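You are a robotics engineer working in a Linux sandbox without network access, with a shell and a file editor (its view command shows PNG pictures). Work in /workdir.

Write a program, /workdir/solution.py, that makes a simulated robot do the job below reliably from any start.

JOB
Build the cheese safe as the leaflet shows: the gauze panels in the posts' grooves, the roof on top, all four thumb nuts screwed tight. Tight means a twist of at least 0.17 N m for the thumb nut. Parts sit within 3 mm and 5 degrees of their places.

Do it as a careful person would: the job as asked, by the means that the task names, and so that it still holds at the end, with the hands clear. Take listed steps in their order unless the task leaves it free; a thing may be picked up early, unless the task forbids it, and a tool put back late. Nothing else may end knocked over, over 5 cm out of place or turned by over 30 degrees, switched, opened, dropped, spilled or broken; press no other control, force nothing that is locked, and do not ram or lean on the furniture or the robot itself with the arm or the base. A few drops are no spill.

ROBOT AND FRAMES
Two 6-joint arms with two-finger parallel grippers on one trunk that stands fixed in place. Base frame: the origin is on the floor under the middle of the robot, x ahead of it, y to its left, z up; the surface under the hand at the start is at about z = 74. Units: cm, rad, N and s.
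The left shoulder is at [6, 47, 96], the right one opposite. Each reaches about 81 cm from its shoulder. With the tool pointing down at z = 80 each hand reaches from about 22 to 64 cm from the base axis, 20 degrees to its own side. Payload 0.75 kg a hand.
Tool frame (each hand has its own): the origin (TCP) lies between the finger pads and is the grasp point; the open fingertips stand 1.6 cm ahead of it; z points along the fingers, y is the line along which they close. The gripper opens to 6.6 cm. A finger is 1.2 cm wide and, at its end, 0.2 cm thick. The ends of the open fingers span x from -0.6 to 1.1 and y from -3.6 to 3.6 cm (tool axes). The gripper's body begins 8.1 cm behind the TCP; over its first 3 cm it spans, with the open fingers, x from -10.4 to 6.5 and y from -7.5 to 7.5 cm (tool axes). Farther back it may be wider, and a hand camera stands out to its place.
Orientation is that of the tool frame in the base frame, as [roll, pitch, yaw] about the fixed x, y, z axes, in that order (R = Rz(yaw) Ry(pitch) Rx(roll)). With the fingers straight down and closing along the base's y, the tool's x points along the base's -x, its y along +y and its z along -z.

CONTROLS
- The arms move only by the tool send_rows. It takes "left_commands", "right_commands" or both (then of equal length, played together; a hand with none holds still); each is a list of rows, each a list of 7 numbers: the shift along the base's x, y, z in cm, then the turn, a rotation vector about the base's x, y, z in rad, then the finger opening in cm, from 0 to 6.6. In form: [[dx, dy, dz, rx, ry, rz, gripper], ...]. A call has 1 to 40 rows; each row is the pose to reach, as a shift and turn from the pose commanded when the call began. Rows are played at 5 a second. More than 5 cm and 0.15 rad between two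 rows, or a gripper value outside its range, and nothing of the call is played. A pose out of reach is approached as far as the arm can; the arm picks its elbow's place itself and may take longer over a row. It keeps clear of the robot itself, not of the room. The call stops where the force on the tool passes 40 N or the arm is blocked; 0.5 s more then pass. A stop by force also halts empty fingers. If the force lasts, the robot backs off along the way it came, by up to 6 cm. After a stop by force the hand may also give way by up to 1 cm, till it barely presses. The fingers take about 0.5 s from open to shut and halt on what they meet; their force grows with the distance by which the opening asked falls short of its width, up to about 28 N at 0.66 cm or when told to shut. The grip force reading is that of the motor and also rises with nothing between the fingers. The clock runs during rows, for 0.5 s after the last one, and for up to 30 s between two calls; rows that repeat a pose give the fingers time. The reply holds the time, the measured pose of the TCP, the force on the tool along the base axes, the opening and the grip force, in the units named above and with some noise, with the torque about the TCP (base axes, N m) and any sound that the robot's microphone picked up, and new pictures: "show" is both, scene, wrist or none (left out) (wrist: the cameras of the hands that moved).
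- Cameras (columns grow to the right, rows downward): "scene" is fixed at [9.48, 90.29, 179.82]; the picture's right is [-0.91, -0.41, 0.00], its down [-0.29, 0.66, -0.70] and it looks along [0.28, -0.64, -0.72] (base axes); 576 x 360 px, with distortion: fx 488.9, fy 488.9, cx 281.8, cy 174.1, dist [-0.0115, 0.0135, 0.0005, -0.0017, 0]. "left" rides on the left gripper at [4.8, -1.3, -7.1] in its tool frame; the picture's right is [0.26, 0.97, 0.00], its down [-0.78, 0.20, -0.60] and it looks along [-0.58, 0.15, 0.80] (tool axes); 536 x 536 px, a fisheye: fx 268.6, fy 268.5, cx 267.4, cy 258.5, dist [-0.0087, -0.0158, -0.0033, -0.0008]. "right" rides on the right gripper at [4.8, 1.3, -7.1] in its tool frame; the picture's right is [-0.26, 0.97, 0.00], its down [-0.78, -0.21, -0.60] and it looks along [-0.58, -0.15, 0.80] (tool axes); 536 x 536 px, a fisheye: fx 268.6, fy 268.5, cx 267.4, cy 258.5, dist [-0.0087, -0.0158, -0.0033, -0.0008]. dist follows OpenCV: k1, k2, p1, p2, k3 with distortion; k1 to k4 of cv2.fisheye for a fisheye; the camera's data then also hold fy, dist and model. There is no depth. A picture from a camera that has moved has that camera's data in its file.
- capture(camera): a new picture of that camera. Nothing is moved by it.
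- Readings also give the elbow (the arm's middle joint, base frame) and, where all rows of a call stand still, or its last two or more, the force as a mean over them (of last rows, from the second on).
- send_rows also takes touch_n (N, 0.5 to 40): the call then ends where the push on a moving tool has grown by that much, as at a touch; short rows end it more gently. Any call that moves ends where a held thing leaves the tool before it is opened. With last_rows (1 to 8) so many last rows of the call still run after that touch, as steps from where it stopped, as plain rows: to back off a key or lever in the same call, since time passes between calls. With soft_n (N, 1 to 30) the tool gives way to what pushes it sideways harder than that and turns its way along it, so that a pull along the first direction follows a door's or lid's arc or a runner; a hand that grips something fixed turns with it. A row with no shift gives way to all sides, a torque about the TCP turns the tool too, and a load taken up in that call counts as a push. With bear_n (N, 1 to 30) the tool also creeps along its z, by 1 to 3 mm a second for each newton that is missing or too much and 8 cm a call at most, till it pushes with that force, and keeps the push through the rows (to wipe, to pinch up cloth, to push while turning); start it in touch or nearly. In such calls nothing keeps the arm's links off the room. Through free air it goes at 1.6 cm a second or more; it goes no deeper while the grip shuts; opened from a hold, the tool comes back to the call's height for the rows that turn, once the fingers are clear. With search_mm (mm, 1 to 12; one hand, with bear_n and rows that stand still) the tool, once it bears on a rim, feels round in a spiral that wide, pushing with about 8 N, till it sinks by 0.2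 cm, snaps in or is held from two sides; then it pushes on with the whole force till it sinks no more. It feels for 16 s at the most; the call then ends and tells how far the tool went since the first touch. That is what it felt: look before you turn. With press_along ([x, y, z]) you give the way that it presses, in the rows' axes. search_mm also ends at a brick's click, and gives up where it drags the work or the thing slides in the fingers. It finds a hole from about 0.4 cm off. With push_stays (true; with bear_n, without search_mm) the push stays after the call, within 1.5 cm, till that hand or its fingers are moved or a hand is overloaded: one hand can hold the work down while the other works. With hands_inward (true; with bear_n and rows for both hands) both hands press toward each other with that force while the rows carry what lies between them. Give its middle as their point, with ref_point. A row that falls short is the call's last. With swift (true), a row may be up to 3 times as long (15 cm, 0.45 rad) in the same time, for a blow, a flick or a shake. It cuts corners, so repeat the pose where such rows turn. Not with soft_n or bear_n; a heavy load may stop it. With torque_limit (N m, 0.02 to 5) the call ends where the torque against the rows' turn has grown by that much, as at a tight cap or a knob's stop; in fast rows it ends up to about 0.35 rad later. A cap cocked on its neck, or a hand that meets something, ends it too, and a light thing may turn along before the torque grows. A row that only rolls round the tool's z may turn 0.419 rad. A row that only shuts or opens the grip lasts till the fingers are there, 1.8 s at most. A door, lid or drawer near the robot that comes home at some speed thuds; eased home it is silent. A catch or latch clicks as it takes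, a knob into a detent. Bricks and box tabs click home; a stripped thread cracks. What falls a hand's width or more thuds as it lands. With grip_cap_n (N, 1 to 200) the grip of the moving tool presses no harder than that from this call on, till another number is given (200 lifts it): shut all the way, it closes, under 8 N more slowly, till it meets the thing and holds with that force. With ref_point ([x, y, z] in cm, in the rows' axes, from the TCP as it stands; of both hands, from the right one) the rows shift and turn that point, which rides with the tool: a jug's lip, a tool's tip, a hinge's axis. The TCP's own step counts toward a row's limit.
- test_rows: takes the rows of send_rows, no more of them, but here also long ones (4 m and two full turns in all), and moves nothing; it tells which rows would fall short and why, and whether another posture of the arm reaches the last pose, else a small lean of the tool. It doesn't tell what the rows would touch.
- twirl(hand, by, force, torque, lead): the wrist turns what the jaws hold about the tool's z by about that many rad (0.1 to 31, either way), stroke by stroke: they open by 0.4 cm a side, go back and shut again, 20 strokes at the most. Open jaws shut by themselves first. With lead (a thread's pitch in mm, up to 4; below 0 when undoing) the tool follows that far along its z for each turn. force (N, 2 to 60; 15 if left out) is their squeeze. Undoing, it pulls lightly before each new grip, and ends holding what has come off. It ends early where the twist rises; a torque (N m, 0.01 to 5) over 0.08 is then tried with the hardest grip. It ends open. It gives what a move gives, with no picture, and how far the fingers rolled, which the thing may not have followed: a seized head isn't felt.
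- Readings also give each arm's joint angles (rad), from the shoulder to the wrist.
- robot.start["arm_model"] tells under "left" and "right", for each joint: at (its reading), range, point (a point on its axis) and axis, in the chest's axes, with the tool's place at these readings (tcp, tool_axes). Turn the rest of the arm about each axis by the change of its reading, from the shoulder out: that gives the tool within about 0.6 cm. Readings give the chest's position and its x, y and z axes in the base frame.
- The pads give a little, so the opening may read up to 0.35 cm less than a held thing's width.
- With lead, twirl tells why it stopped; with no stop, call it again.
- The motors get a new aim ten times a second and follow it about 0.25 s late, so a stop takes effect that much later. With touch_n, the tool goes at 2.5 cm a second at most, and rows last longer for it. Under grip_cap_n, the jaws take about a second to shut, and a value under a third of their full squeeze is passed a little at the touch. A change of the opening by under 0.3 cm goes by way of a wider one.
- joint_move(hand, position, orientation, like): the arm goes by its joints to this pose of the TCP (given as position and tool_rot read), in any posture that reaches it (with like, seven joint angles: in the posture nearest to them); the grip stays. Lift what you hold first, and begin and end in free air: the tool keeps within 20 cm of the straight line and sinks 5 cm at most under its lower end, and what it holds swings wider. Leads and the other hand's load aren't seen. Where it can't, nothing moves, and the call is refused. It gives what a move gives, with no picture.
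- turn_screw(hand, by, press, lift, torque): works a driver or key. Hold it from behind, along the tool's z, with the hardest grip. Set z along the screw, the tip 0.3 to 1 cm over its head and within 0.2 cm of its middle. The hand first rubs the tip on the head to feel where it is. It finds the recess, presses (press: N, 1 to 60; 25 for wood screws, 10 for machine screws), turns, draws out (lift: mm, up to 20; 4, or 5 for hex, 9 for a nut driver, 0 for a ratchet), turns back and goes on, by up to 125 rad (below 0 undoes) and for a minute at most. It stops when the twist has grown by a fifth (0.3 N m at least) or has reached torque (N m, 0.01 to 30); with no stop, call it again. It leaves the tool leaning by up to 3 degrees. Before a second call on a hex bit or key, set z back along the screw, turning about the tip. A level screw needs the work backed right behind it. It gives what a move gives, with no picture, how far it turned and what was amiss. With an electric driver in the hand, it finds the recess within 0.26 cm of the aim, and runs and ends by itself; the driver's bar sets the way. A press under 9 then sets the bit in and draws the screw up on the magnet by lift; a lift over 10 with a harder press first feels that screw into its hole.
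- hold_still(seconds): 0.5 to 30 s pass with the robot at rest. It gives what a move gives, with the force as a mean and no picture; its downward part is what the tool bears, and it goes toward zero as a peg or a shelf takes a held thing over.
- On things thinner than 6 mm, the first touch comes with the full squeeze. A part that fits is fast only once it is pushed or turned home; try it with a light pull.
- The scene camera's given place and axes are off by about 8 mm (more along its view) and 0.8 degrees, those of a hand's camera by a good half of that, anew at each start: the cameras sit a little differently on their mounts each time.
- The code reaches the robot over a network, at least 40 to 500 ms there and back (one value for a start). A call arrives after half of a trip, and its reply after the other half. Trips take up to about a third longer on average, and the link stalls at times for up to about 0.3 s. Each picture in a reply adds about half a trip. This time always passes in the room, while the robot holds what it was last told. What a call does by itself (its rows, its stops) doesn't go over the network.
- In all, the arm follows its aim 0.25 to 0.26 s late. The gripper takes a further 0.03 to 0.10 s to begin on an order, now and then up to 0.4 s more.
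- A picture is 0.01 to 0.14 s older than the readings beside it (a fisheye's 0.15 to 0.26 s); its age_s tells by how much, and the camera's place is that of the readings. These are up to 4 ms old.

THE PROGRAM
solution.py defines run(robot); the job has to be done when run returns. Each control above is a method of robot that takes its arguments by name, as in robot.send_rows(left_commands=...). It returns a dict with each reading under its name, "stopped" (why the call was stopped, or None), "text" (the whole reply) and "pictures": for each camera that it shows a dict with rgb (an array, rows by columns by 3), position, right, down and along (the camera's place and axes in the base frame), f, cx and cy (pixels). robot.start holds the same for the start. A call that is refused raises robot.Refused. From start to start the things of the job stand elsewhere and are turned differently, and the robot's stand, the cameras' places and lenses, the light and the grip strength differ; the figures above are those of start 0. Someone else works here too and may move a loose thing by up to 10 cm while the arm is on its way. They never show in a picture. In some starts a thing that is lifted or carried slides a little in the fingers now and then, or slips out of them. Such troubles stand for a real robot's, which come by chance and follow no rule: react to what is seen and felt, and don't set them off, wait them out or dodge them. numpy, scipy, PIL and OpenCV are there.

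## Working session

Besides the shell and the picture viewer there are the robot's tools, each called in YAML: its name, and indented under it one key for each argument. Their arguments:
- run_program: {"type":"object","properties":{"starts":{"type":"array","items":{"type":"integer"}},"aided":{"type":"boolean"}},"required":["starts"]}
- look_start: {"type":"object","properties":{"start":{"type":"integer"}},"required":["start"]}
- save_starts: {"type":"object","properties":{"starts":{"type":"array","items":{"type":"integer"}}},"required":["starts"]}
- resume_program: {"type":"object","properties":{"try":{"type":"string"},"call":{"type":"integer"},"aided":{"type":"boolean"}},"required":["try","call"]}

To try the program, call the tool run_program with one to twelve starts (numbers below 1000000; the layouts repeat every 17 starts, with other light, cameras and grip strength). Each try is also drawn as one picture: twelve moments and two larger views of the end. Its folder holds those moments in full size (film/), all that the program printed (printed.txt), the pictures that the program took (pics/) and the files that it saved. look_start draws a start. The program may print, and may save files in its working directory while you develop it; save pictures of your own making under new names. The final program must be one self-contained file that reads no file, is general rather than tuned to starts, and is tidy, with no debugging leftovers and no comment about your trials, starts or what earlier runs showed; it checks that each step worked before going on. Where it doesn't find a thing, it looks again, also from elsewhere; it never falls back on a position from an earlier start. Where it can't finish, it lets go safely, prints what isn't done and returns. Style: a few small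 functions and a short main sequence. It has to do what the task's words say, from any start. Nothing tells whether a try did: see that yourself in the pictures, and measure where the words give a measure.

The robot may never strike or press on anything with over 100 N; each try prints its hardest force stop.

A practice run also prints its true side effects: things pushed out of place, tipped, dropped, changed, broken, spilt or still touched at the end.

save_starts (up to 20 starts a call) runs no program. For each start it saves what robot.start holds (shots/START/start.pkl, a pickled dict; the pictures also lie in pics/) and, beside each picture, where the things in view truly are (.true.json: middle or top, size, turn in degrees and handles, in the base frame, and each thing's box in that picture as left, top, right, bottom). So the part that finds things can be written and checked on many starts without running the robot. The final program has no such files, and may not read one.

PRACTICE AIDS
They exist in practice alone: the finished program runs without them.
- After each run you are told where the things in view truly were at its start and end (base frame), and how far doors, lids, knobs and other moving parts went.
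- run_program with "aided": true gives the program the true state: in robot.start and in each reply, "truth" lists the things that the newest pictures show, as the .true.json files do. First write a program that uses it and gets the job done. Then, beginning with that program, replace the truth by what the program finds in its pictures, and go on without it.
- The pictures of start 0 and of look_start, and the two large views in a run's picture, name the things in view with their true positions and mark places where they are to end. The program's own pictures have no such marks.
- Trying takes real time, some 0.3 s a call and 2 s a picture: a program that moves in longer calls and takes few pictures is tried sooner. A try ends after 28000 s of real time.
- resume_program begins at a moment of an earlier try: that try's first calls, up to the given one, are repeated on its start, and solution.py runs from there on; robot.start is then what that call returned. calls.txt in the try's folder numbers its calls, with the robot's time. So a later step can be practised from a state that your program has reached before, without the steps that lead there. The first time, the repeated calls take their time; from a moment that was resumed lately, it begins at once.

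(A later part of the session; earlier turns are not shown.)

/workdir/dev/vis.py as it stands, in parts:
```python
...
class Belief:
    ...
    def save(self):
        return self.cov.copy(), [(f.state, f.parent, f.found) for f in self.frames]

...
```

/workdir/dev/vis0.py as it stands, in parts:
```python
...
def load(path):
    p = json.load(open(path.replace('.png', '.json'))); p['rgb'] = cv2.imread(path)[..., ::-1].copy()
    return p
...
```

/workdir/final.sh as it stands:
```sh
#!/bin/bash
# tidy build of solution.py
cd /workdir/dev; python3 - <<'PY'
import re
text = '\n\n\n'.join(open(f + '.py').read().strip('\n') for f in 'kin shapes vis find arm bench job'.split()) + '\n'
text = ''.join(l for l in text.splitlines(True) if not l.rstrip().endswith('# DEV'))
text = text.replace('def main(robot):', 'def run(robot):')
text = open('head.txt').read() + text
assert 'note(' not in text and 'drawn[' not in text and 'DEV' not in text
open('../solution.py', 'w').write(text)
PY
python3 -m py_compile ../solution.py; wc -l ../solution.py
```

run_program:
  starts: [103,111,112,114,115,116,118,105,106,110]

```text
start 103: the program ran to its end; ended at 1112 s after 392 calls; force stops 0; side effects: none; picture: runs/034_start103/film.png
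truly, at the start (base frame, cm): cheese safe base middle [36.6, 3.5, 75.0], turned -128.0 degrees; corner post middle [51.5, 40.9, 81.0], turned -98.0 degrees; corner post middle [50.7, 35.5, 81.0], turned -98.0 degrees; corner post middle [49.9, 30.0, 81.0], turned -98.0 degrees; corner post middle [49.1, 24.6, 81.0], turned -98.0 degrees; short gauze panel middle [23.8, 34.9, 79.3], turned -101.0 degrees; long gauze panel middle [28.5, 34.0, 79.3], turned -101.0 degrees; short gauze panel middle [33.2, 33.1, 79.3], turned -101.0 degrees; long gauze panel middle [37.9, 32.2, 79.3], turned -101.0 degrees; cheese safe roof middle [37.0, -29.9, 75.9], turned -80.0 degrees; thumb nut middle [31.8, -50.8, 74.6], turned 3.0 degrees; thumb nut middle [42.4, -13.5, 74.6], turned 29.0 degrees; thumb nut middle [54.0, 0.6, 74.6], turned -80.0 degrees; thumb nut middle [53.9, -21.3, 74.6], turned -25.0 degrees; post holder middle [50.3, 32.8, 75.0], turned -98.0 degrees; panel holder middle [30.9, 33.5, 75.1], turned -101.0 degrees
truly, at the end (base frame, cm): cheese safe base middle [33.2, 6.7, 75.0], turned -111.0 degrees; corner post middle [42.3, 12.4, 81.1], turned 157.0 degrees; corner post middle [30.2, 16.9, 81.1], turned -111.0 degrees; corner post middle [24.1, 1.1, 81.0], turned -23.0 degrees; corner post middle [36.3, -3.5, 81.0], turned 68.0 degrees; short gauze panel middle [30.2, -1.2, 80.8], turned -20.0 degrees; long gauze panel middle [39.3, 4.4, 80.9], turned -110.0 degrees; short gauze panel middle [36.2, 14.6, 80.9], turned -20.0 degrees; long gauze panel middle [27.2, 9.0, 80.8], turned -111.0 degrees; cheese safe roof middle [33.2, 6.6, 87.7], turned -110.0 degrees; thumb nut middle [30.2, 16.9, 87.4], turned -99.0 degrees; thumb nut middle [36.3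, -3.5, 87.4], turned -45.0 degrees; thumb nut middle [42.3, 12.4, 87.4], turned 121.0 degrees; panel holder middle [30.9, 33.5, 75.1], turned -101.0 degrees; post holder middle [50.3, 32.8, 75.0], turned -98.0 degrees
A thumb nut is tight, with a twist of about 0.32 N m.
A thumb nut is tight, with a twist of about 0.30 N m.
A thumb nut is tight, with a twist of about 0.28 N m.
A thumb nut is tight, with a twist of about 0.32 N m.

start 111: the program ran to its end; ended at 994 s after 384 calls; force stops 0; side effects: none; picture: runs/034_start111/film.png
truly, at the start (base frame, cm): cheese safe base middle [38.7, 16.8, 75.0], turned -174.0 degrees; corner post middle [50.5, 47.4, 81.0], turned -92.0 degrees; corner post middle [50.3, 41.9, 81.0], turned -92.0 degrees; corner post middle [50.1, 36.4, 81.0], turned -92.0 degrees; corner post middle [49.9, 30.9, 81.0], turned -92.0 degrees; short gauze panel middle [25.9, 39.6, 79.3], turned -88.0 degrees; long gauze panel middle [30.7, 39.8, 79.3], turned -88.0 degrees; short gauze panel middle [35.5, 40.0, 79.3], turned -88.0 degrees; long gauze panel middle [40.3, 40.1, 79.3], turned -88.0 degrees; cheese safe roof middle [29.5, -15.1, 75.9], turned -98.0 degrees; thumb nut middle [56.0, -10.3, 74.6], turned -16.0 degrees; thumb nut middle [50.7, -33.1, 74.6], turned 157.0 degrees; thumb nut middle [53.2, -5.0, 74.6], turned 65.0 degrees; thumb nut middle [43.5, -5.9, 74.6], turned 90.0 degrees; panel holder middle [33.1, 39.9, 75.1], turned -88.0 degrees; post holder middle [50.2, 39.1, 75.0], turned -92.0 degrees
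truly, at the end (base frame, cm): cheese safe base middle [31.5, 9.4, 75.0], turned -108.0 degrees; corner post middle [35.0, -0.8, 81.1], turned 70.0 degrees; corner post middle [28.0, 19.5, 81.0], turned -111.0 degrees; corner post middle [22.6, 3.3, 81.0], turned -21.0 degrees; short gauze panel middle [28.8, 1.3, 80.8], turned -18.0 degrees; long gauze panel middle [37.7, 7.3, 80.8], turned -108.0 degrees; long gauze panel middle [25.4, 11.5, 80.8], turned -108.0 degrees; cheese safe roof middle [31.5, 9.4, 87.7], turned -108.0 degrees; thumb nut middle [40.3, 15.3, 87.4], turned -147.0 degrees; thumb nut middle [28.0, 19.5, 87.4], turned 31.0 degrees; thumb nut middle [22.6, 3.3, 87.4], turned -118.0 degrees; thumb nut middle [35.0, -0.7, 87.4], turned 19.0 degrees; panel holder middle [33.1, 39.9, 75.1], turned -88.0 degrees; post holder middle [50.0, 39.2, 75.0], turned -92.0 degrees
A thumb nut is tight, with a twist of about 0.26 N m.
A thumb nut is tight, with a twist of about 0.28 N m.
A thumb nut is tight, with a twist of about 0.29 N m.
A thumb nut is tight, with a twist of about 0.29 N m.

start 112: the program ran to its end; ended at 900 s after 324 calls; force stops 0; side effects: none; picture: runs/034_start112/film.png
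truly, at the start (base frame, cm): cheese safe base middle [48.1, 4.5, 75.0], turned 84.0 degrees; corner post middle [59.6, 38.1, 81.0], turned -84.0 degrees; corner post middle [60.2, 32.7, 81.0], turned -84.0 degrees; corner post middle [60.8, 27.2, 81.0], turned -84.0 degrees; corner post middle [61.4, 21.7, 81.0], turned -84.0 degrees; short gauze panel middle [30.6, 34.2, 79.3], turned -89.0 degrees; long gauze panel middle [35.4, 34.3, 79.3], turned -89.0 degrees; short gauze panel middle [40.2, 34.4, 79.3], turned -89.0 degrees; long gauze panel middle [45.0, 34.5, 79.3], turned -89.0 degrees; cheese safe roof middle [45.1, -37.2, 75.9], turned -76.0 degrees; thumb nut middle [37.0, -13.1, 74.6], turned 146.0 degrees; thumb nut middle [55.8, -11.5, 74.6], turned -16.0 degrees; thumb nut middle [69.5, -25.0, 74.6], turned -148.0 degrees; thumb nut middle [46.9, -15.1, 74.6], turned 166.0 degrees; panel holder middle [37.8, 34.3, 75.1], turned -89.0 degrees; post holder middle [60.5, 29.9, 75.0], turned -84.0 degrees
truly, at the end (base frame, cm): cheese safe base middle [34.1, 7.2, 75.0], turned 75.0 degrees; corner post middle [38.2, -2.6, 81.1], turned 75.0 degrees; corner post middle [25.7, 0.6, 81.1], turned -16.0 degrees; short gauze panel middle [32.0, -1.0, 80.9], turned -15.0 degrees; cheese safe roof middle [34.1, 7.2, 87.7], turned -104.0 degrees; thumb nut middle [38.2, -2.6, 87.4], turned 129.0 degrees; thumb nut middle [42.5, 13.7, 87.4], turned -142.0 degrees; thumb nut middle [29.9, 17.0, 87.4], turned 161.0 degrees; panel holder middle [37.8, 34.3, 75.1], turned -89.0 degrees; post holder middle [60.4, 30.0, 75.0], turned -84.0 degrees
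A thumb nut is tight, with a twist of about 0.33 N m.
A thumb nut is tight, with a twist of about 0.32 N m.
A thumb nut is tight, with a twist of about 0.31 N m.
A thumb nut is tight, with a twist of about 0.30 N m.

start 114: the program ran to its end; ended at 407 s after 137 calls; force stops 0; side effects: none; picture: runs/034_start114/film.png
truly, at the start (base frame, cm): cheese safe base middle [40.4, 7.1, 75.0], turned 75.0 degrees; corner post middle [58.8, 41.5, 81.0], turned -89.0 degrees; corner post middle [58.9, 36.0, 81.0], turned -89.0 degrees; corner post middle [59.0, 30.5, 81.0], turned -89.0 degrees; corner post middle [59.1, 25.0, 81.0], turned -89.0 degrees; short gauze panel middle [36.1, 31.9, 79.3], turned -86.0 degrees; long gauze panel middle [40.9, 32.2, 79.3], turned -86.0 degrees; short gauze panel middle [45.6, 32.6, 79.3], turned -86.0 degrees; long gauze panel middle [50.4, 32.9, 79.3], turned -86.0 degrees; cheese safe roof middle [39.8, -32.3, 75.9], turned -113.0 degrees; thumb nut middle [55.3, -19.4, 74.6], turned 174.0 degrees; thumb nut middle [36.2, -14.7, 74.6], turned -25.0 degrees; thumb nut middle [50.5, -14.2, 74.6], turned -123.0 degrees; thumb nut middle [72.4, -25.0, 74.6], turned 24.0 degrees
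truly, at the end (base frame, cm): cheese safe base middle [34.2, 6.1, 75.0], turned 75.0 degrees; corner post middle [38.2, -3.9, 81.0], turned 75.0 degrees; corner post middle [25.6, -0.4, 81.0], turned -15.0 degrees; corner post middle [42.7, 12.5, 81.0], turned 166.0 degrees; corner post middle [30.2, 16.0, 81.0], turned -106.0 degrees; short gauze panel middle [32.0, -2.2, 80.8], turned -15.0 degrees; long gauze panel middle [40.5, 4.2, 80.8], turned -106.0 degrees; short gauze panel middle [36.5, 14.2, 80.8], turned -16.0 degrees; long gauze panel middle [27.9, 7.7, 80.8], turned -105.0 degrees; cheese safe roof middle [38.8, -40.4, 75.9], turned -112.0 degrees; thumb nut middle [55.3, -19.4, 74.6], turned 174.0 degrees; thumb nut middle [36.2, -14.7, 74.6], turned -25.0 degrees; thumb nut middle [50.5, -14.2, 74.6], turned -123.0 degrees; thumb nut middle [72.4, -25.0, 74.6], turned 24.0 degrees; panel holder middle [43.3, 32.4, 75.1], turned -86.0 degrees; post holder middle [58.8, 33.3, 75.0], turned -89.0 degrees
Stopped, as the roof could not be moved. Not done: the roof, the thumb nuts.

start 115: the program ran to its end; ended at 902 s after 338 calls; force stops 0; side effects: none; picture: runs/034_start115/film.png
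truly, at the start (base frame, cm): cheese safe base middle [42.5, -0.9, 75.0], turned -5.0 degrees; corner post middle [53.0, 35.2, 81.0], turned -88.0 degrees; corner post middle [53.2, 29.7, 81.0], turned -88.0 degrees; corner post middle [53.3, 24.2, 81.0], turned -88.0 degrees; corner post middle [53.5, 18.7, 81.0], turned -88.0 degrees; short gauze panel middle [26.5, 32.4, 79.3], turned -100.0 degrees; long gauze panel middle [31.2, 31.6, 79.3], turned -100.0 degrees; short gauze panel middle [35.9, 30.8, 79.3], turned -100.0 degrees; long gauze panel middle [40.7, 30.0, 79.3], turned -100.0 degrees; cheese safe roof middle [41.3, -29.8, 75.9], turned -95.0 degrees; thumb nut middle [25.0, -13.7, 74.6], turned 9.0 degrees; thumb nut middle [53.8, -14.0, 74.6], turned -145.0 degrees; thumb nut middle [49.1, -15.1, 74.6], turned 88.0 degrees; thumb nut middle [58.7, -25.7, 74.6], turned -176.0 degrees; panel holder middle [33.6, 31.2, 75.1], turned -100.0 degrees; post holder middle [53.3, 27.0, 75.0], turned -88.0 degrees
truly, at the end (base frame, cm): cheese safe base middle [33.2, 7.0, 75.0], turned 73.0 degrees; corner post middle [36.9, -3.0, 81.1], turned 71.0 degrees; corner post middle [24.4, 0.7, 81.1], turned -16.0 degrees; corner post middle [29.5, 16.9, 81.1], turned -107.0 degrees; short gauze panel middle [30.7, -1.1, 80.8], turned -16.0 degrees; cheese safe roof middle [33.2, 6.9, 87.7], turned -107.0 degrees; thumb nut middle [36.9, -3.0, 87.4], turned 79.0 degrees; thumb nut middle [41.9, 13.1, 87.4], turned 163.0 degrees; thumb nut middle [24.4, 0.7, 87.4], turned -18.0 degrees; thumb nut middle [29.5, 16.9, 87.4], turned 148.0 degrees; panel holder middle [33.6, 31.2, 75.1], turned -100.0 degrees; post holder middle [53.2, 27.0, 75.0], turned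 -88.0 degrees
A thumb nut is tight, with a twist of about 0.31 N m.
A thumb nut is tight, with a twist of about 0.31 N m.
A thumb nut is tight, with a twist of about 0.31 N m.
A thumb nut is tight, with a twist of about 0.32 N m.

start 116: the program ran to its end; ended at 1043 s after 430 calls; force stops 0; side effects: none; picture: runs/034_start116/film.png
truly, at the start (base frame, cm): cheese safe base middle [34.7, 8.1, 75.0], turned 142.0 degrees; corner post middle [48.1, 44.0, 81.0], turned -87.0 degrees; corner post middle [48.4, 38.5, 81.0], turned -87.0 degrees; corner post middle [48.8, 33.0, 81.0], turned -87.0 degrees; corner post middle [49.1, 27.5, 81.0], turned -87.0 degrees; short gauze panel middle [24.7, 34.0, 79.3], turned -93.0 degrees; long gauze panel middle [29.5, 33.8, 79.3], turned -93.0 degrees; short gauze panel middle [34.3, 33.5, 79.3], turned -93.0 degrees; long gauze panel middle [39.1, 33.3, 79.3], turned -93.0 degrees; cheese safe roof middle [32.4, -30.7, 75.9], turned 87.0 degrees; thumb nut middle [38.5, -11.1, 74.6], turned 93.0 degrees; thumb nut middle [53.1, 8.9, 74.6], turned 21.0 degrees; thumb nut middle [45.8, -17.6, 74.6], turned 29.0 degrees; thumb nut middle [43.5, -13.0, 74.6], turned 172.0 degrees; panel holder middle [31.9, 33.7, 75.1], turned -93.0 degrees; post holder middle [48.6, 35.8, 75.0], turned -87.0 degrees
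truly, at the end (base frame, cm): cheese safe base middle [32.2, 7.9, 75.0], turned 78.0 degrees; corner post middle [40.3, 14.9, 81.1], turned 165.0 degrees; corner post middle [27.6, 17.6, 81.1], turned -104.0 degrees; corner post middle [24.0, 1.0, 81.1], turned -13.0 degrees; corner post middle [36.8, -1.7, 81.1], turned 77.0 degrees; short gauze panel middle [30.4, -0.3, 80.9], turned -12.0 degrees; long gauze panel middle [38.6, 6.6, 80.9], turned -102.0 degrees; short gauze panel middle [33.9, 16.2, 80.9], turned -12.0 degrees; long gauze panel middle [25.8, 9.3, 80.9], turned -102.0 degrees; cheese safe roof middle [32.2, 8.0, 87.7], turned 78.0 degrees; thumb nut middle [36.8, -1.7, 87.4], turned 172.0 degrees; thumb nut middle [40.3, 14.9, 87.4], turned -99.0 degrees; thumb nut middle [27.6, 17.6, 87.4], turned -95.0 degrees; thumb nut middle [24.0, 1.0, 87.4], turned 62.0 degrees; panel holder middle [31.9, 33.7, 75.1], turned -93.0 degrees; post holder middle [48.5, 35.8, 75.0], turned -87.0 degrees
A thumb nut is tight, with a twist of about 0.32 N m.
A thumb nut is tight, with a twist of about 0.38 N m.
A thumb nut is tight, with a twist of about 0.31 N m.
A thumb nut is tight, with a twist of about 0.29 N m.

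start 118: the program ran to its end; ended at 1036 s after 356 calls; force stops 0; side effects: none; picture: runs/034_start118/film.png
truly, at the start (base frame, cm): cheese safe base middle [49.1, 9.7, 75.0], turned -150.0 degrees; corner post middle [58.7, 46.0, 81.0], turned -86.0 degrees; corner post middle [59.0, 40.5, 81.0], turned -86.0 degrees; corner post middle [59.4, 35.0, 81.0], turned -86.0 degrees; corner post middle [59.7, 29.5, 81.0], turned -86.0 degrees; short gauze panel middle [33.6, 41.5, 79.3], turned -106.0 degrees; long gauze panel middle [38.3, 40.2, 79.3], turned -106.0 degrees; short gauze panel middle [42.9, 38.9, 79.3], turned -106.0 degrees; long gauze panel middle [47.5, 37.6, 79.3], turned -106.0 degrees; cheese safe roof middle [40.2, -24.8, 75.9], turned -73.0 degrees; thumb nut middle [43.2, -8.8, 74.6], turned 104.0 degrees; thumb nut middle [59.7, -8.1, 74.6], turned -27.0 degrees; thumb nut middle [70.7, -28.2, 74.6], turned -62.0 degrees; thumb nut middle [59.7, -18.7, 74.6], turned -71.0 degrees; panel holder middle [40.6, 39.6, 75.1], turned -106.0 degrees; post holder middle [59.2, 37.8, 75.0], turned -86.0 degrees
truly, at the end (base frame, cm): cheese safe base middle [34.0, 6.7, 75.0], turned -110.0 degrees; corner post middle [37.2, -3.5, 81.1], turned 68.0 degrees; corner post middle [30.8, 16.9, 81.1], turned -112.0 degrees; short gauze panel middle [31.2, -1.3, 80.8], turned 160.0 degrees; short gauze panel middle [37.0, 14.7, 80.9], turned 160.0 degrees; long gauze panel middle [27.9, 9.0, 80.9], turned -110.0 degrees; cheese safe roof middle [34.0, 6.7, 87.7], turned -110.0 degrees; thumb nut middle [37.2, -3.5, 87.4], turned -76.0 degrees; thumb nut middle [43.1, 12.4, 87.4], turned -113.0 degrees; thumb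 nut middle [25.0, 1.0, 87.4], turned 177.0 degrees; thumb nut middle [30.8, 16.9, 87.4], turned -148.0 degrees; panel holder middle [40.6, 39.6, 75.1], turned -106.0 degrees; post holder middle [59.2, 37.8, 75.0], turned -86.0 degrees
A thumb nut is tight, with a twist of about 0.33 N m.
A thumb nut is tight, with a twist of about 0.33 N m.
A thumb nut is tight, with a twist of about 0.29 N m.
A thumb nut is tight, with a twist of about 0.29 N m.

start 105: the program ran to its end; ended at 935 s after 373 calls; force stops 0; side effects: none; picture: runs/034_start105/film.png
truly, at the start (base frame, cm): cheese safe base middle [41.9, 4.4, 75.0], turned 35.0 degrees; corner post middle [58.8, 42.4, 81.0], turned -109.0 degrees; corner post middle [57.0, 37.3, 81.0], turned -109.0 degrees; corner post middle [55.2, 32.1, 81.0], turned -109.0 degrees; corner post middle [53.4, 26.9, 81.0], turned -109.0 degrees; short gauze panel middle [29.5, 32.9, 79.3], turned -94.0 degrees; long gauze panel middle [34.3, 32.6, 79.3], turned -94.0 degrees; short gauze panel middle [39.1, 32.3, 79.3], turned -94.0 degrees; long gauze panel middle [43.9, 31.9, 79.3], turned -94.0 degrees; cheese safe roof middle [38.7, -26.2, 75.9], turned -74.0 degrees; thumb nut middle [62.8, -41.6, 74.6], turned 165.0 degrees; thumb nut middle [49.0, -43.9, 74.6], turned 72.0 degrees; thumb nut middle [61.2, -32.5, 74.6], turned -86.0 degrees; thumb nut middle [59.6, -21.7, 74.6], turned -90.0 degrees; panel holder middle [36.7, 32.4, 75.1], turned -94.0 degrees; post holder middle [56.1, 34.7, 75.0], turned -109.0 degrees
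truly, at the end (base frame, cm): cheese safe base middle [35.7, 6.6, 75.0], turned 69.0 degrees; corner post middle [44.8, 12.1, 81.1], turned 158.0 degrees; corner post middle [32.7, 16.9, 81.1], turned -114.0 degrees; corner post middle [26.5, 1.0, 81.1], turned -24.0 degrees; corner post middle [38.7, -3.7, 81.1], turned 66.0 degrees; short gauze panel middle [32.6, -1.3, 80.9], turned -21.0 degrees; short gauze panel middle [38.7, 14.5, 80.9], turned -21.0 degrees; long gauze panel middle [29.6, 8.9, 80.9], turned -111.0 degrees; cheese safe roof middle [35.7, 6.5, 87.7], turned -111.0 degrees; thumb nut middle [32.7, 16.9, 87.4], turned 29.0 degrees; thumb nut middle [26.5, 1.0, 87.4], turned -23.0 degrees; thumb nut middle [44.8, 12.1, 87.4], turned -165.0 degrees; thumb nut middle [38.7, -3.7, 87.4], turned 120.0 degrees; panel holder middle [36.7, 32.4, 75.1], turned -94.0 degrees; post holder middle [56.0, 34.7, 75.0], turned -109.0 degrees
A thumb nut is tight, with a twist of about 0.31 N m.
A thumb nut is tight, with a twist of about 0.29 N m.
A thumb nut is tight, with a twist of about 0.30 N m.
A thumb nut is tight, with a twist of about 0.30 N m.

start 106: the program ran to its end; ended at 946 s after 338 calls; force stops 0; side effects: none; picture: runs/034_start106/film.png
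truly, at the start (base frame, cm): cheese safe base middle [47.7, 6.4, 75.0], turned 106.0 degrees; corner post middle [62.0, 47.3, 81.0], turned -85.0 degrees; corner post middle [62.5, 41.8, 81.0], turned -85.0 degrees; corner post middle [63.0, 36.4, 81.0], turned -85.0 degrees; corner post middle [63.5, 30.9, 81.0], turned -85.0 degrees; short gauze panel middle [34.7, 36.0, 79.3], turned -101.0 degrees; long gauze panel middle [39.4, 35.1, 79.3], turned -101.0 degrees; short gauze panel middle [44.1, 34.2, 79.3], turned -101.0 degrees; long gauze panel middle [48.8, 33.3, 79.3], turned -101.0 degrees; cheese safe roof middle [41.9, -27.6, 75.9], turned -103.0 degrees; thumb nut middle [65.0, -6.5, 74.6], turned -170.0 degrees; thumb nut middle [56.2, -36.2, 74.6], turned 34.0 degrees; thumb nut middle [67.8, -19.7, 74.6], turned -85.0 degrees; thumb nut middle [60.8, -11.2, 74.6], turned 37.0 degrees
truly, at the end (base frame, cm): cheese safe base middle [34.9, 7.8, 75.0], turned 75.0 degrees; corner post middle [39.0, -2.0, 81.1], turned 74.0 degrees; corner post middle [26.5, 1.3, 81.0], turned -16.0 degrees; corner post middle [43.3, 14.3, 81.1], turned 163.0 degrees; corner post middle [30.8, 17.7, 81.1], turned -107.0 degrees; short gauze panel middle [32.7, -0.3, 80.8], turned -14.0 degrees; short gauze panel middle [37.0, 16.0, 80.9], turned -15.0 degrees; long gauze panel middle [28.6, 9.5, 80.8], turned -105.0 degrees; cheese safe roof middle [34.9, 7.9, 87.7], turned -105.0 degrees; thumb nut middle [26.5, 1.3, 87.4], turned 38.0 degrees; thumb nut middle [30.8, 17.7, 87.4], turned 5.0 degrees; thumb nut middle [43.3, 14.3, 87.4], turned 162.0 degrees; thumb nut middle [39.0, -2.0, 87.4], turned -112.0 degrees; panel holder middle [41.7, 34.7, 75.1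], turned -101.0 degrees; post holder middle [62.4, 39.1, 75.0], turned -84.0 degrees
A thumb nut is tight, with a twist of about 0.34 N m.
A thumb nut is tight, with a twist of about 0.32 N m.
A thumb nut is tight, with a twist of about 0.36 N m.
A thumb nut is tight, with a twist of about 0.30 N m.

start 110: the program ran to its end; ended at 1073 s after 393 calls; force stops 0; side effects: none; picture: runs/034_start110/film.png
truly, at the start (base frame, cm): cheese safe base middle [40.1, 13.4, 75.0], turned 129.0 degrees; corner post middle [56.8, 57.1, 81.0], turned -102.0 degrees; corner post middle [55.6, 51.8, 81.0], turned -102.0 degrees; corner post middle [54.4, 46.4, 81.0], turned -102.0 degrees; corner post middle [53.2, 41.0, 81.0], turned -102.0 degrees; short gauze panel middle [27.9, 46.0, 79.3], turned -114.0 degrees; long gauze panel middle [32.3, 44.0, 79.3], turned -114.0 degrees; short gauze panel middle [36.6, 42.0, 79.3], turned -114.0 degrees; long gauze panel middle [41.0, 40.0, 79.3], turned -114.0 degrees; cheese safe roof middle [39.1, -21.8, 75.9], turned 68.0 degrees; thumb nut middle [57.0, 19.4, 74.6], turned -141.0 degrees; thumb nut middle [57.8, 13.1, 74.6], turned 76.0 degrees; thumb nut middle [64.9, -27.4, 74.6], turned 179.0 degrees; thumb nut middle [54.2, -6.5, 74.6], turned -173.0 degrees; panel holder middle [34.5, 43.0, 75.1], turned -114.0 degrees; leaflet middle [74.6, 7.0, 87.3], turned -81.0 degrees
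truly, at the end (base frame, cm): cheese safe base middle [33.8, 7.1, 75.0], turned 72.0 degrees; corner post middle [42.6, 13.2, 81.0], turned 162.0 degrees; corner post middle [30.2, 17.2, 81.0], turned -110.0 degrees; corner post middle [25.0, 1.0, 81.0], turned -21.0 degrees; corner post middle [37.3, -2.9, 81.1], turned 72.0 degrees; short gauze panel middle [31.1, -1.0, 80.8], turned 162.0 degrees; long gauze panel middle [40.0, 5.2, 80.8], turned 72.0 degrees; short gauze panel middle [36.5, 15.2, 80.8], turned 163.0 degrees; long gauze panel middle [27.6, 9.1, 80.8], turned 72.0 degrees; cheese safe roof middle [33.7, 7.2, 87.7], turned 72.0 degrees; thumb nut middle [25.0, 1.0, 87.4], turned -42.0 degrees; thumb nut middle [42.0, 11.3, 87.4], turned -88.0 degrees; thumb nut middle [30.2, 17.2, 87.4], turned 61.0 degrees; thumb nut middle [37.3, -2.9, 87.4], turned -5.0 degrees; panel holder middle [34.5, 43.0, 75.1], turned -114.0 degrees; post holder middle [55.0, 49.1, 75.0], turned -102.0 degrees
A thumb nut is tight, with a twist of about 0.33 N m.
A thumb nut is tight, with a twist of about 0.36 N m.
A thumb nut is tight, with a twist of about 0.28 N m.
Stopped, as the nut fell and cannot be found. Not done: the thumb nuts.
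```

```bash
cd /workdir; cp solution.py old/sol_034.py; ls runs/034_start114/pics/*.png | tail -30 | xargs -n1 basename | tr '\n' ' '; tail -45 runs/034_start114/calls.txt | tr '\n' ';'; cat dev/mont.py; ls runs/034_start110/pics/*.png | tail -40 | xargs -n1 basename | tr '\n' ' '
```

```text
087_right.png 088_left.png 091_left.png 093_left.png 098_left.png 101_left.png 102_right.png 103_left.png 105_left.png 108_left.png 113_left.png 115_left.png 117_right.png 118_left.png 120_left.png 123_left.png 127_left.png 130_left.png 131_right.png 132_left.png 134_left.png 137_right.png 138_right.png 142_right.png 147_right.png 151_right.png 156_right.png 160_right.png 164_right.png 169_right.png 93 297.7 s send_rows;94 299.0 s send_rows;95 300.8 s send_rows;96 305.6 s send_rows;97 314.7 s send_rows;98 316.7 s send_rows;99 321.4 s send_rows;100 324.5 s send_rows;101 326.1 s send_rows;102 328.3 s send_rows;103 332.1 s send_rows;104 335.9 s send_rows;105 339.1 s send_rows;106 341.3 s send_rows;107 342.5 s send_rows;108 344.2 s send_rows;109 347.4 s send_rows;110 349.6 s send_rows;111 350.9 s send_rows;112 352.5 s send_rows;113 355.8 s send_rows;114 358.0 s send_rows;115 359.2 s send_rows;116 360.8 s send_rows;117 364.1 s send_rows;118 366.3 s send_rows;119 367.5 s send_rows;120 369.2 s send_rows;121 372.4 s send_rows;122 374.6 s send_rows;123 375.9 s send_rows;124 377.5 s send_rows;125 380.8 s send_rows;126 383.0 s send_rows;127 384.2 s send_rows;128 385.9 s send_rows;129 389.1 s send_rows;130 391.3 s send_rows;131 392.6 s send_rows;132 394.2 s send_rows;133 397.4 s send_rows;134 399.6 s send_rows;135 400.9 s send_rows;136 402.5 s send_rows;137 406.9 s send_rows;import sys
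from PIL import Image, ImageDraw
def mont(files,out,cols=3,scale=1.0,crop=None):
    ims=[Image.open(f).convert('RGB') for f in files]
    if crop: ims=[i.crop(crop) for i in ims]
    ims=[i.resize((int(i.width*scale),int(i.height*scale)),Image.LANCZOS) for i in ims]
    w=max(i.width for i in ims);h=max(i.height for i in ims)
    cols=min(cols,len(ims))
    W=Image.new('RGB',(w*cols,h*((len(ims)+cols-1)//cols)))
    for k,i in enumerate(ims):
        ImageDraw.Draw(i).text((2,2),files[k].split('/')[-1][:-4],fill=(255,255,0))
        W.paste(i,(w*(k%cols),h*(k//cols)))
    W.save(out)
if __name__=='__main__':
    import argparse
    a=argparse.ArgumentParser(); a.add_argument('files',nargs='+'); a.add_argument('-o',default='/workdir/pics/m.png'); a.add_argument('-c',type=int,default=3); a.add_argument('-s',type=float,default=1.0); a.add_argument('--crop')
    a=a.parse_args()
    mont(a.files,a.o,a.c,a.s,tuple(map(int,a.crop.split(','))) if a.crop else None)
225_right.png 230_right.png 231_right.png 233_right.png 235_left.png 240_left.png 241_left.png 244_left.png 245_left.png 279_left.png 281_right.png 328_right.png 329_right.png 398_right.png 400_left.png 405_left.png 406_left.png 407_left.png 411_left.png 412_left.png 416_left.png 417_left.png 421_left.png 422_left.png 426_left.png 428_left.png 429_left.png 430_left.png 431_left.png 432_left.png 433_left.png 435_right.png 436_right.png 437_right.png 439_left.png 440_left.png 441_left.png 444_right.png 445_right.png 446_right.png 
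```

View /workdir/runs/034_start114/film.png

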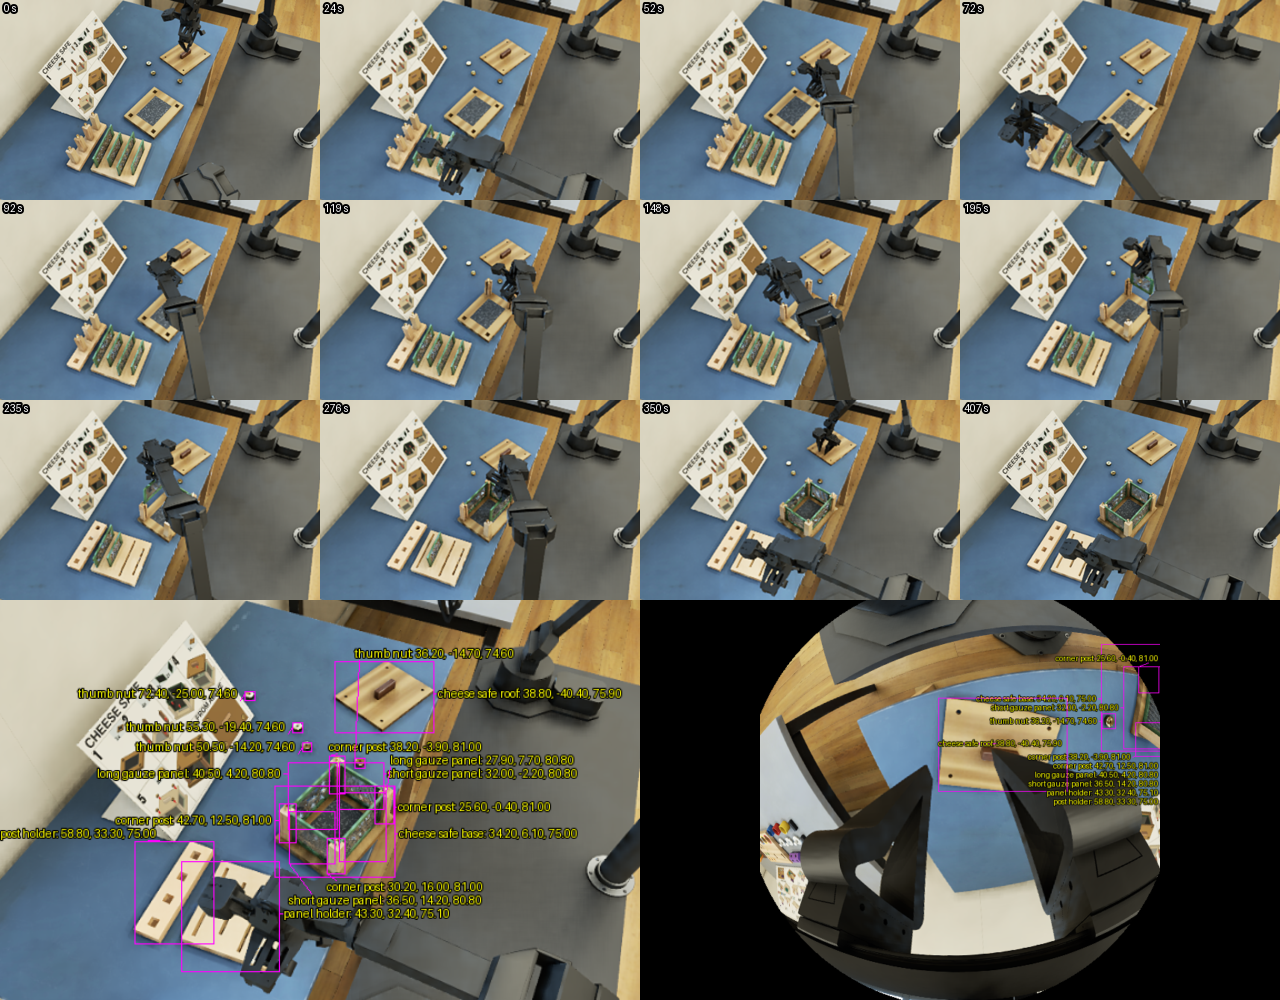

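```bash
cd /workdir/runs/034_start114/pics; python3 ../../../dev/mont.py 131_right.png 137_right.png 138_right.png 142_right.png 147_right.png 151_right.png 156_right.png 169_right.png -c 4 -s 0.7; for k in 137 138 142 147 169; do python3 -c "
import json;d=json.load(open('${k}_right.json'));print(d['position'],d['along'])"; done
```

```text
[35.97, -37.94, 86.81] [0.4509, 0.6902, -0.566]
[37.77, -38.9, 86.98] [0.4526, 0.6911, -0.5635]
[37.95, -38.98, 86.88] [0.4528, 0.6922, -0.5621]
[37.91, -38.77, 86.85] [0.4506, 0.6928, -0.563]
[37.98, -38.8, 86.87] [0.4514, 0.6892, -0.5668]
```

View /workdir/pics/m.png

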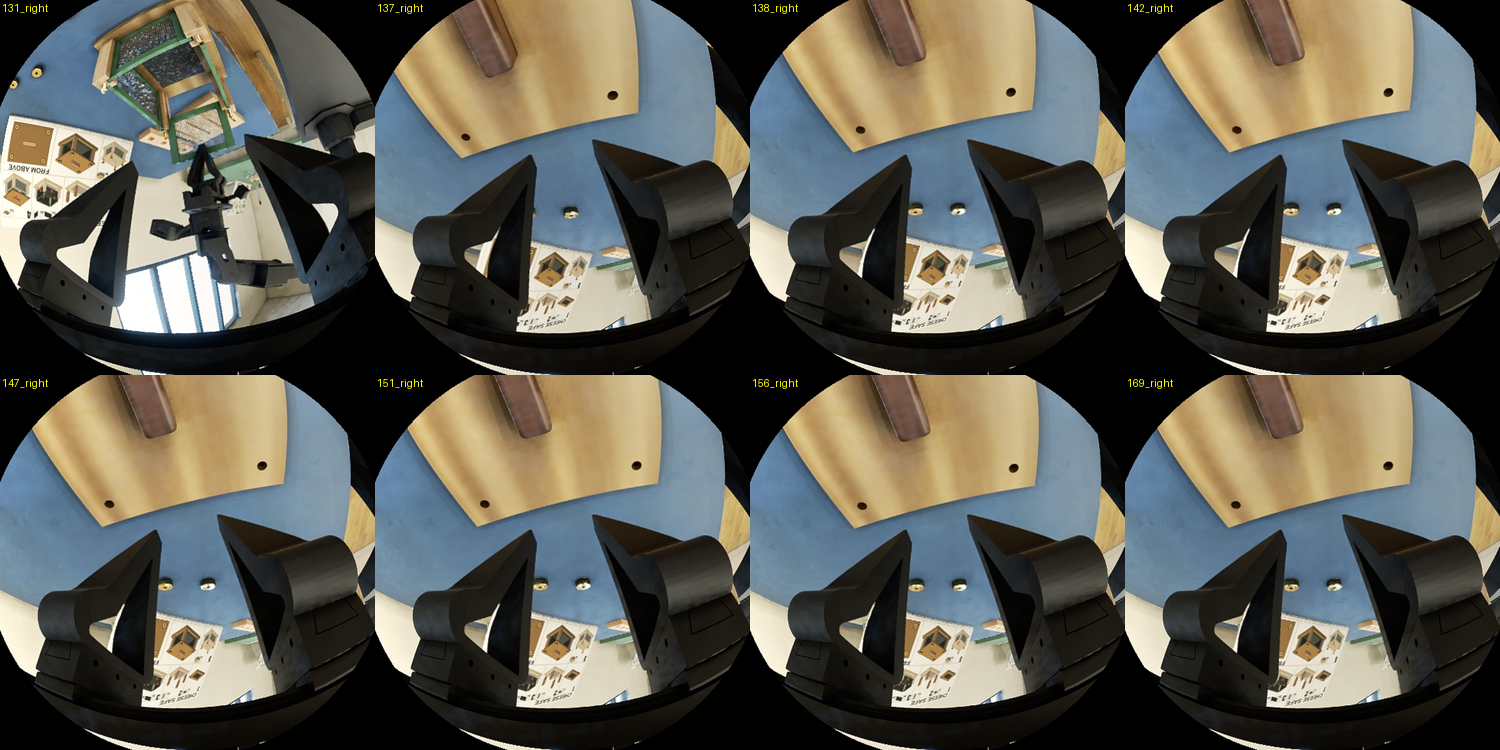

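```bash
cd /workdir/runs/034_start110/pics; python3 ../../../dev/mont.py 400_left.png 405_left.png 406_left.png 407_left.png 411_left.png 412_left.png 416_left.png 421_left.png 422_left.png 426_left.png 428_left.png 429_left.png -c 4 -s 0.8 --crop 40,0,500,380; ls *.png | tr '\n' ' ' | sed 's/.png//g' | tail -c 1200
```

```text
0_left 046_left 048_left 049_left 052_left 053_left 058_left 060_left 061_left 063_left 065_left 070_left 071_left 073_left 074_right 075_left 077_left 078_right 079_left 080_left 083_left 085_left 090_left 093_left 094_right 096_left 098_left 100_left 105_left 108_left 109_right 111_left 113_left 115_left 120_left 123_left 124_right 125_left 127_left 130_left 134_left 137_left 138_right 139_left 142_left 144_right 148_right 150_left 151_right 152_left 153_right 154_left 155_right 156_left 157_right 159_left 160_right 161_left 162_right 163_left 164_right 165_left 166_right 167_left 168_right 170_left 171_right 172_left 174_right 176_right 180_right 182_right 184_right 185_right 189_right 190_right 194_right 196_left 200_left 201_left 204_left 205_left 209_left 210_left 213_left 214_left 219_left 220_left 223_left 225_right 230_right 231_right 233_right 235_left 240_left 241_left 244_left 245_left 279_left 281_right 328_right 329_right 398_right 400_left 405_left 406_left 407_left 411_left 412_left 416_left 417_left 421_left 422_left 426_left 428_left 429_left 430_left 431_left 432_left 433_left 435_right 436_right 437_right 439_left 440_left 441_left 444_right 445_right 446_right 
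```

View /workdir/pics/m.png

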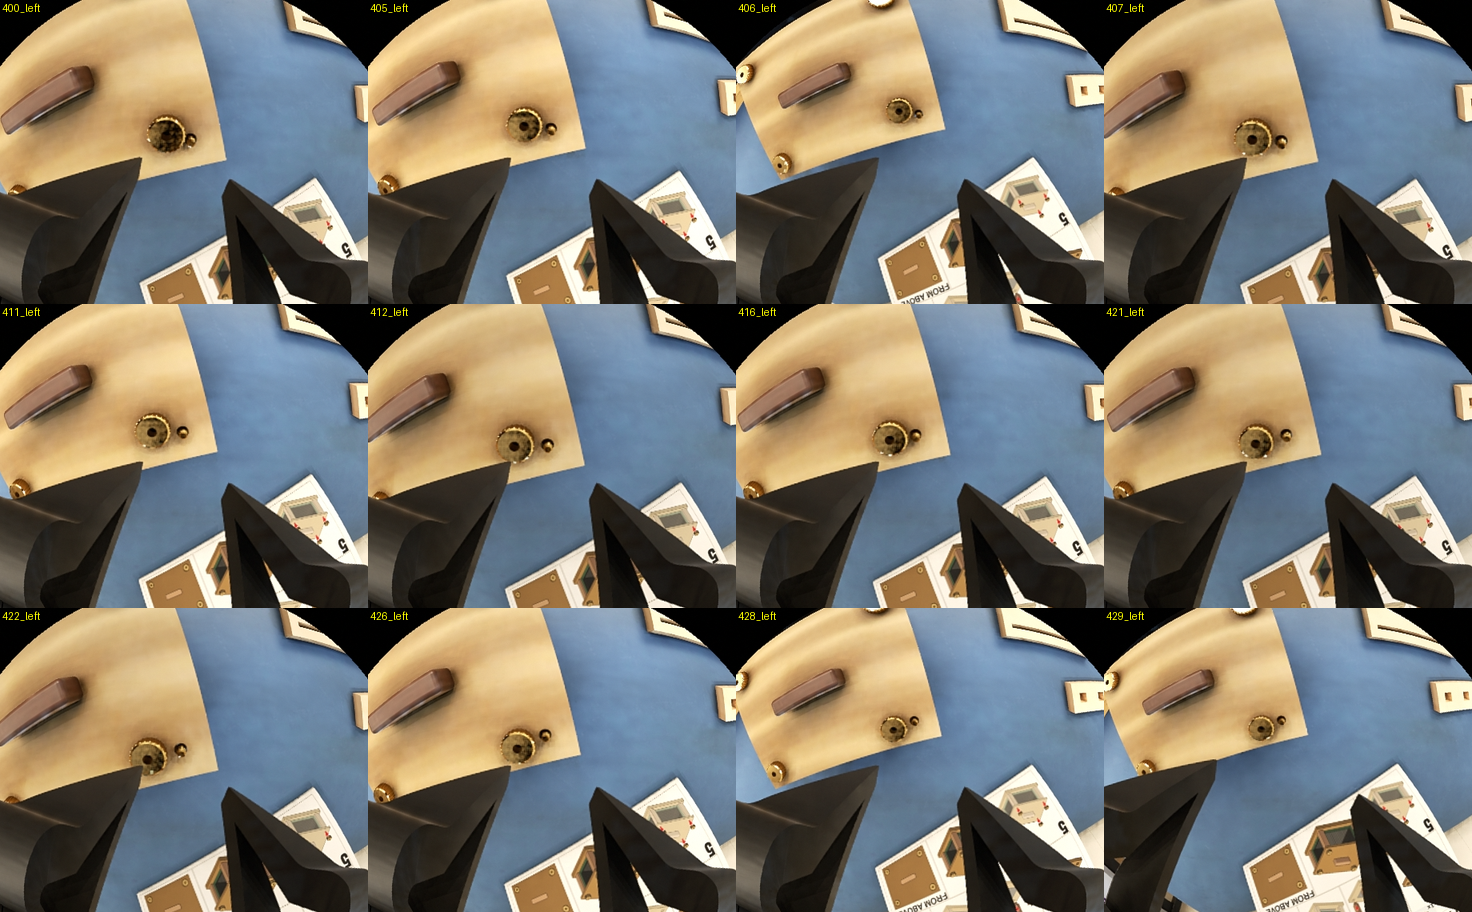

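```bash
cd /workdir/runs/034_start110/pics; python3 ../../../dev/mont.py 196_left.png 200_left.png 201_left.png 204_left.png 205_left.png 209_left.png 210_left.png 213_left.png 214_left.png 219_left.png 220_left.png 223_left.png 235_left.png 240_left.png 241_left.png 244_left.png -c 4 -s 0.75 --crop 40,0,500,380
```

```text
(no output)
```

View /workdir/pics/m.png

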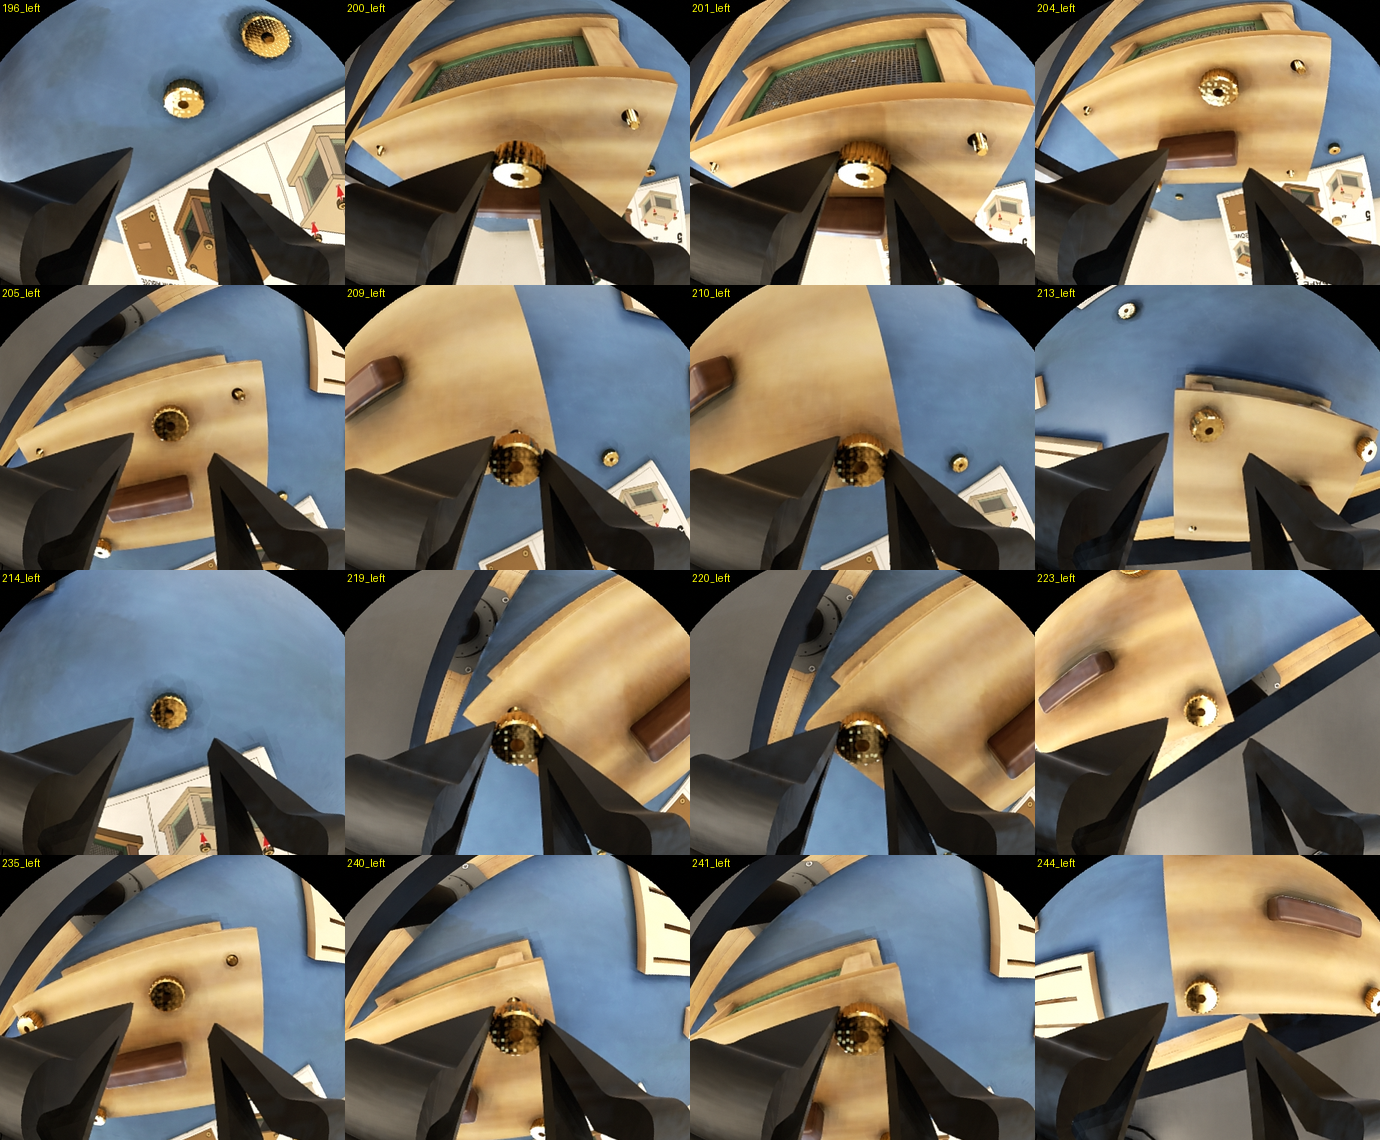

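```bash
cd /workdir/runs/034_start110/pics; python3 ../../../dev/mont.py 213_left.png 223_left.png 230_right.png 233_right.png 235_left.png 245_left.png 279_left.png 281_right.png 328_right.png 329_right.png 398_right.png 400_left.png -c 4 -s 0.75 --crop 0,0,536,380
```

```text
(no output)
```

View /workdir/pics/m.png

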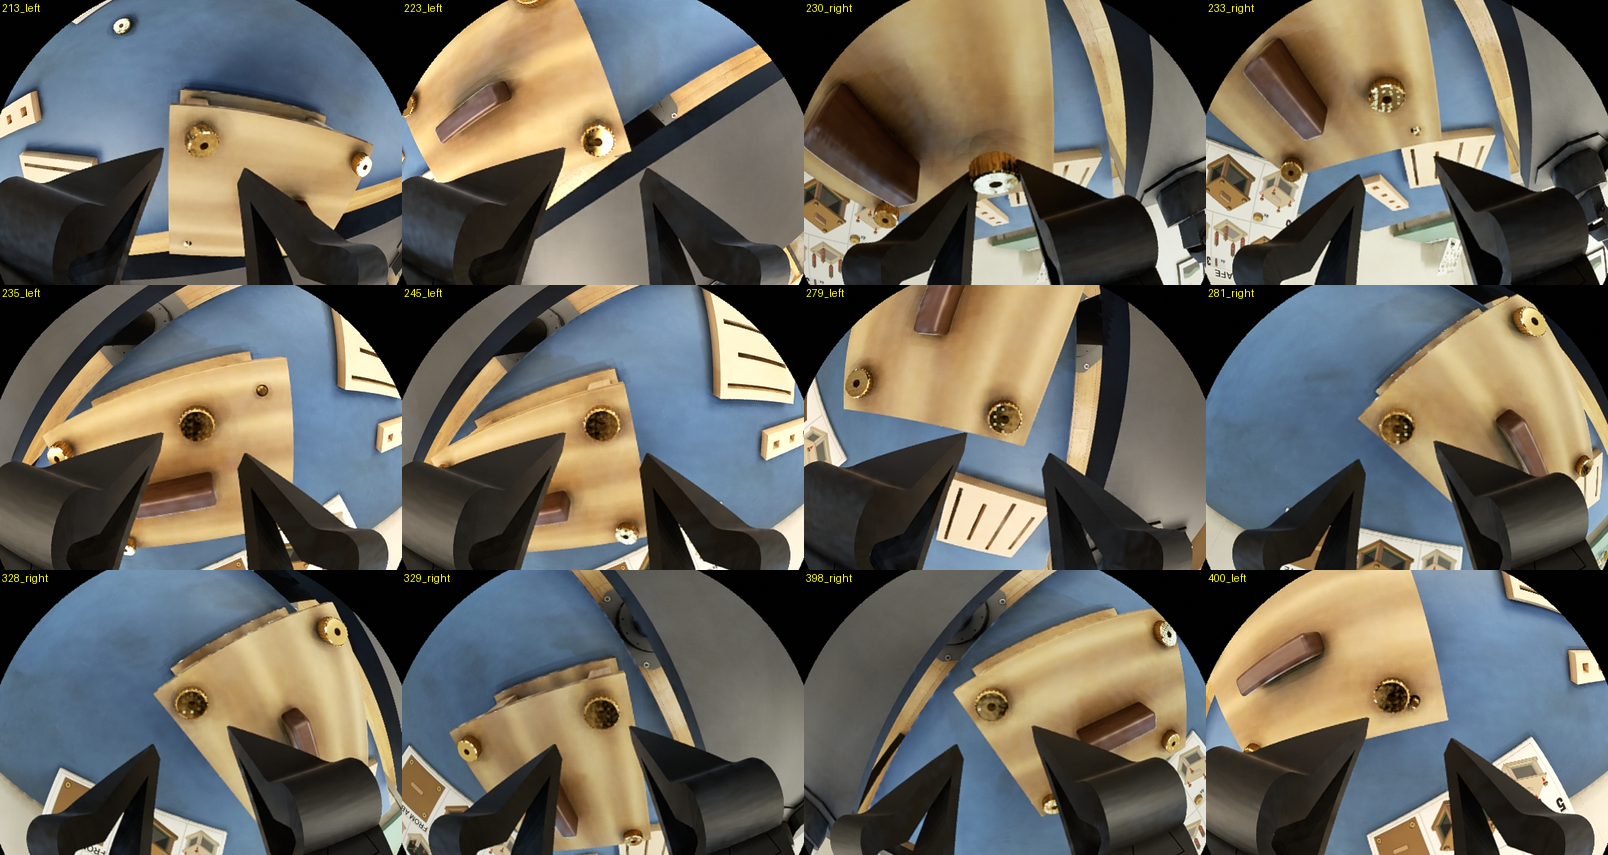

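```bash
cd /workdir/runs/034_start110/pics; python3 - <<'EOF'
from PIL import Image
it=[('209_left',268,235),('210_left',268,235),('213_left',268,187),('233_right',115,228),('279_left',72,130),('281_right',232,190),('328_right',0,0),('329_right',308,357),('398_right',488,228),('400_left',247,167)]
it=[i for i in it if i[1]]
W=Image.new('RGB',(1500,600))
for k,(n,x,y) in enumerate(it):
    W.paste(Image.open(n+'.png').convert('RGB').crop((x-50,y-50,x+50,y+50)).resize((300,300),Image.BICUBIC),(300*(k%5),300*(k//5)))
W.save('/workdir/pics/m.png')
EOF
```

```text
(no output)
```

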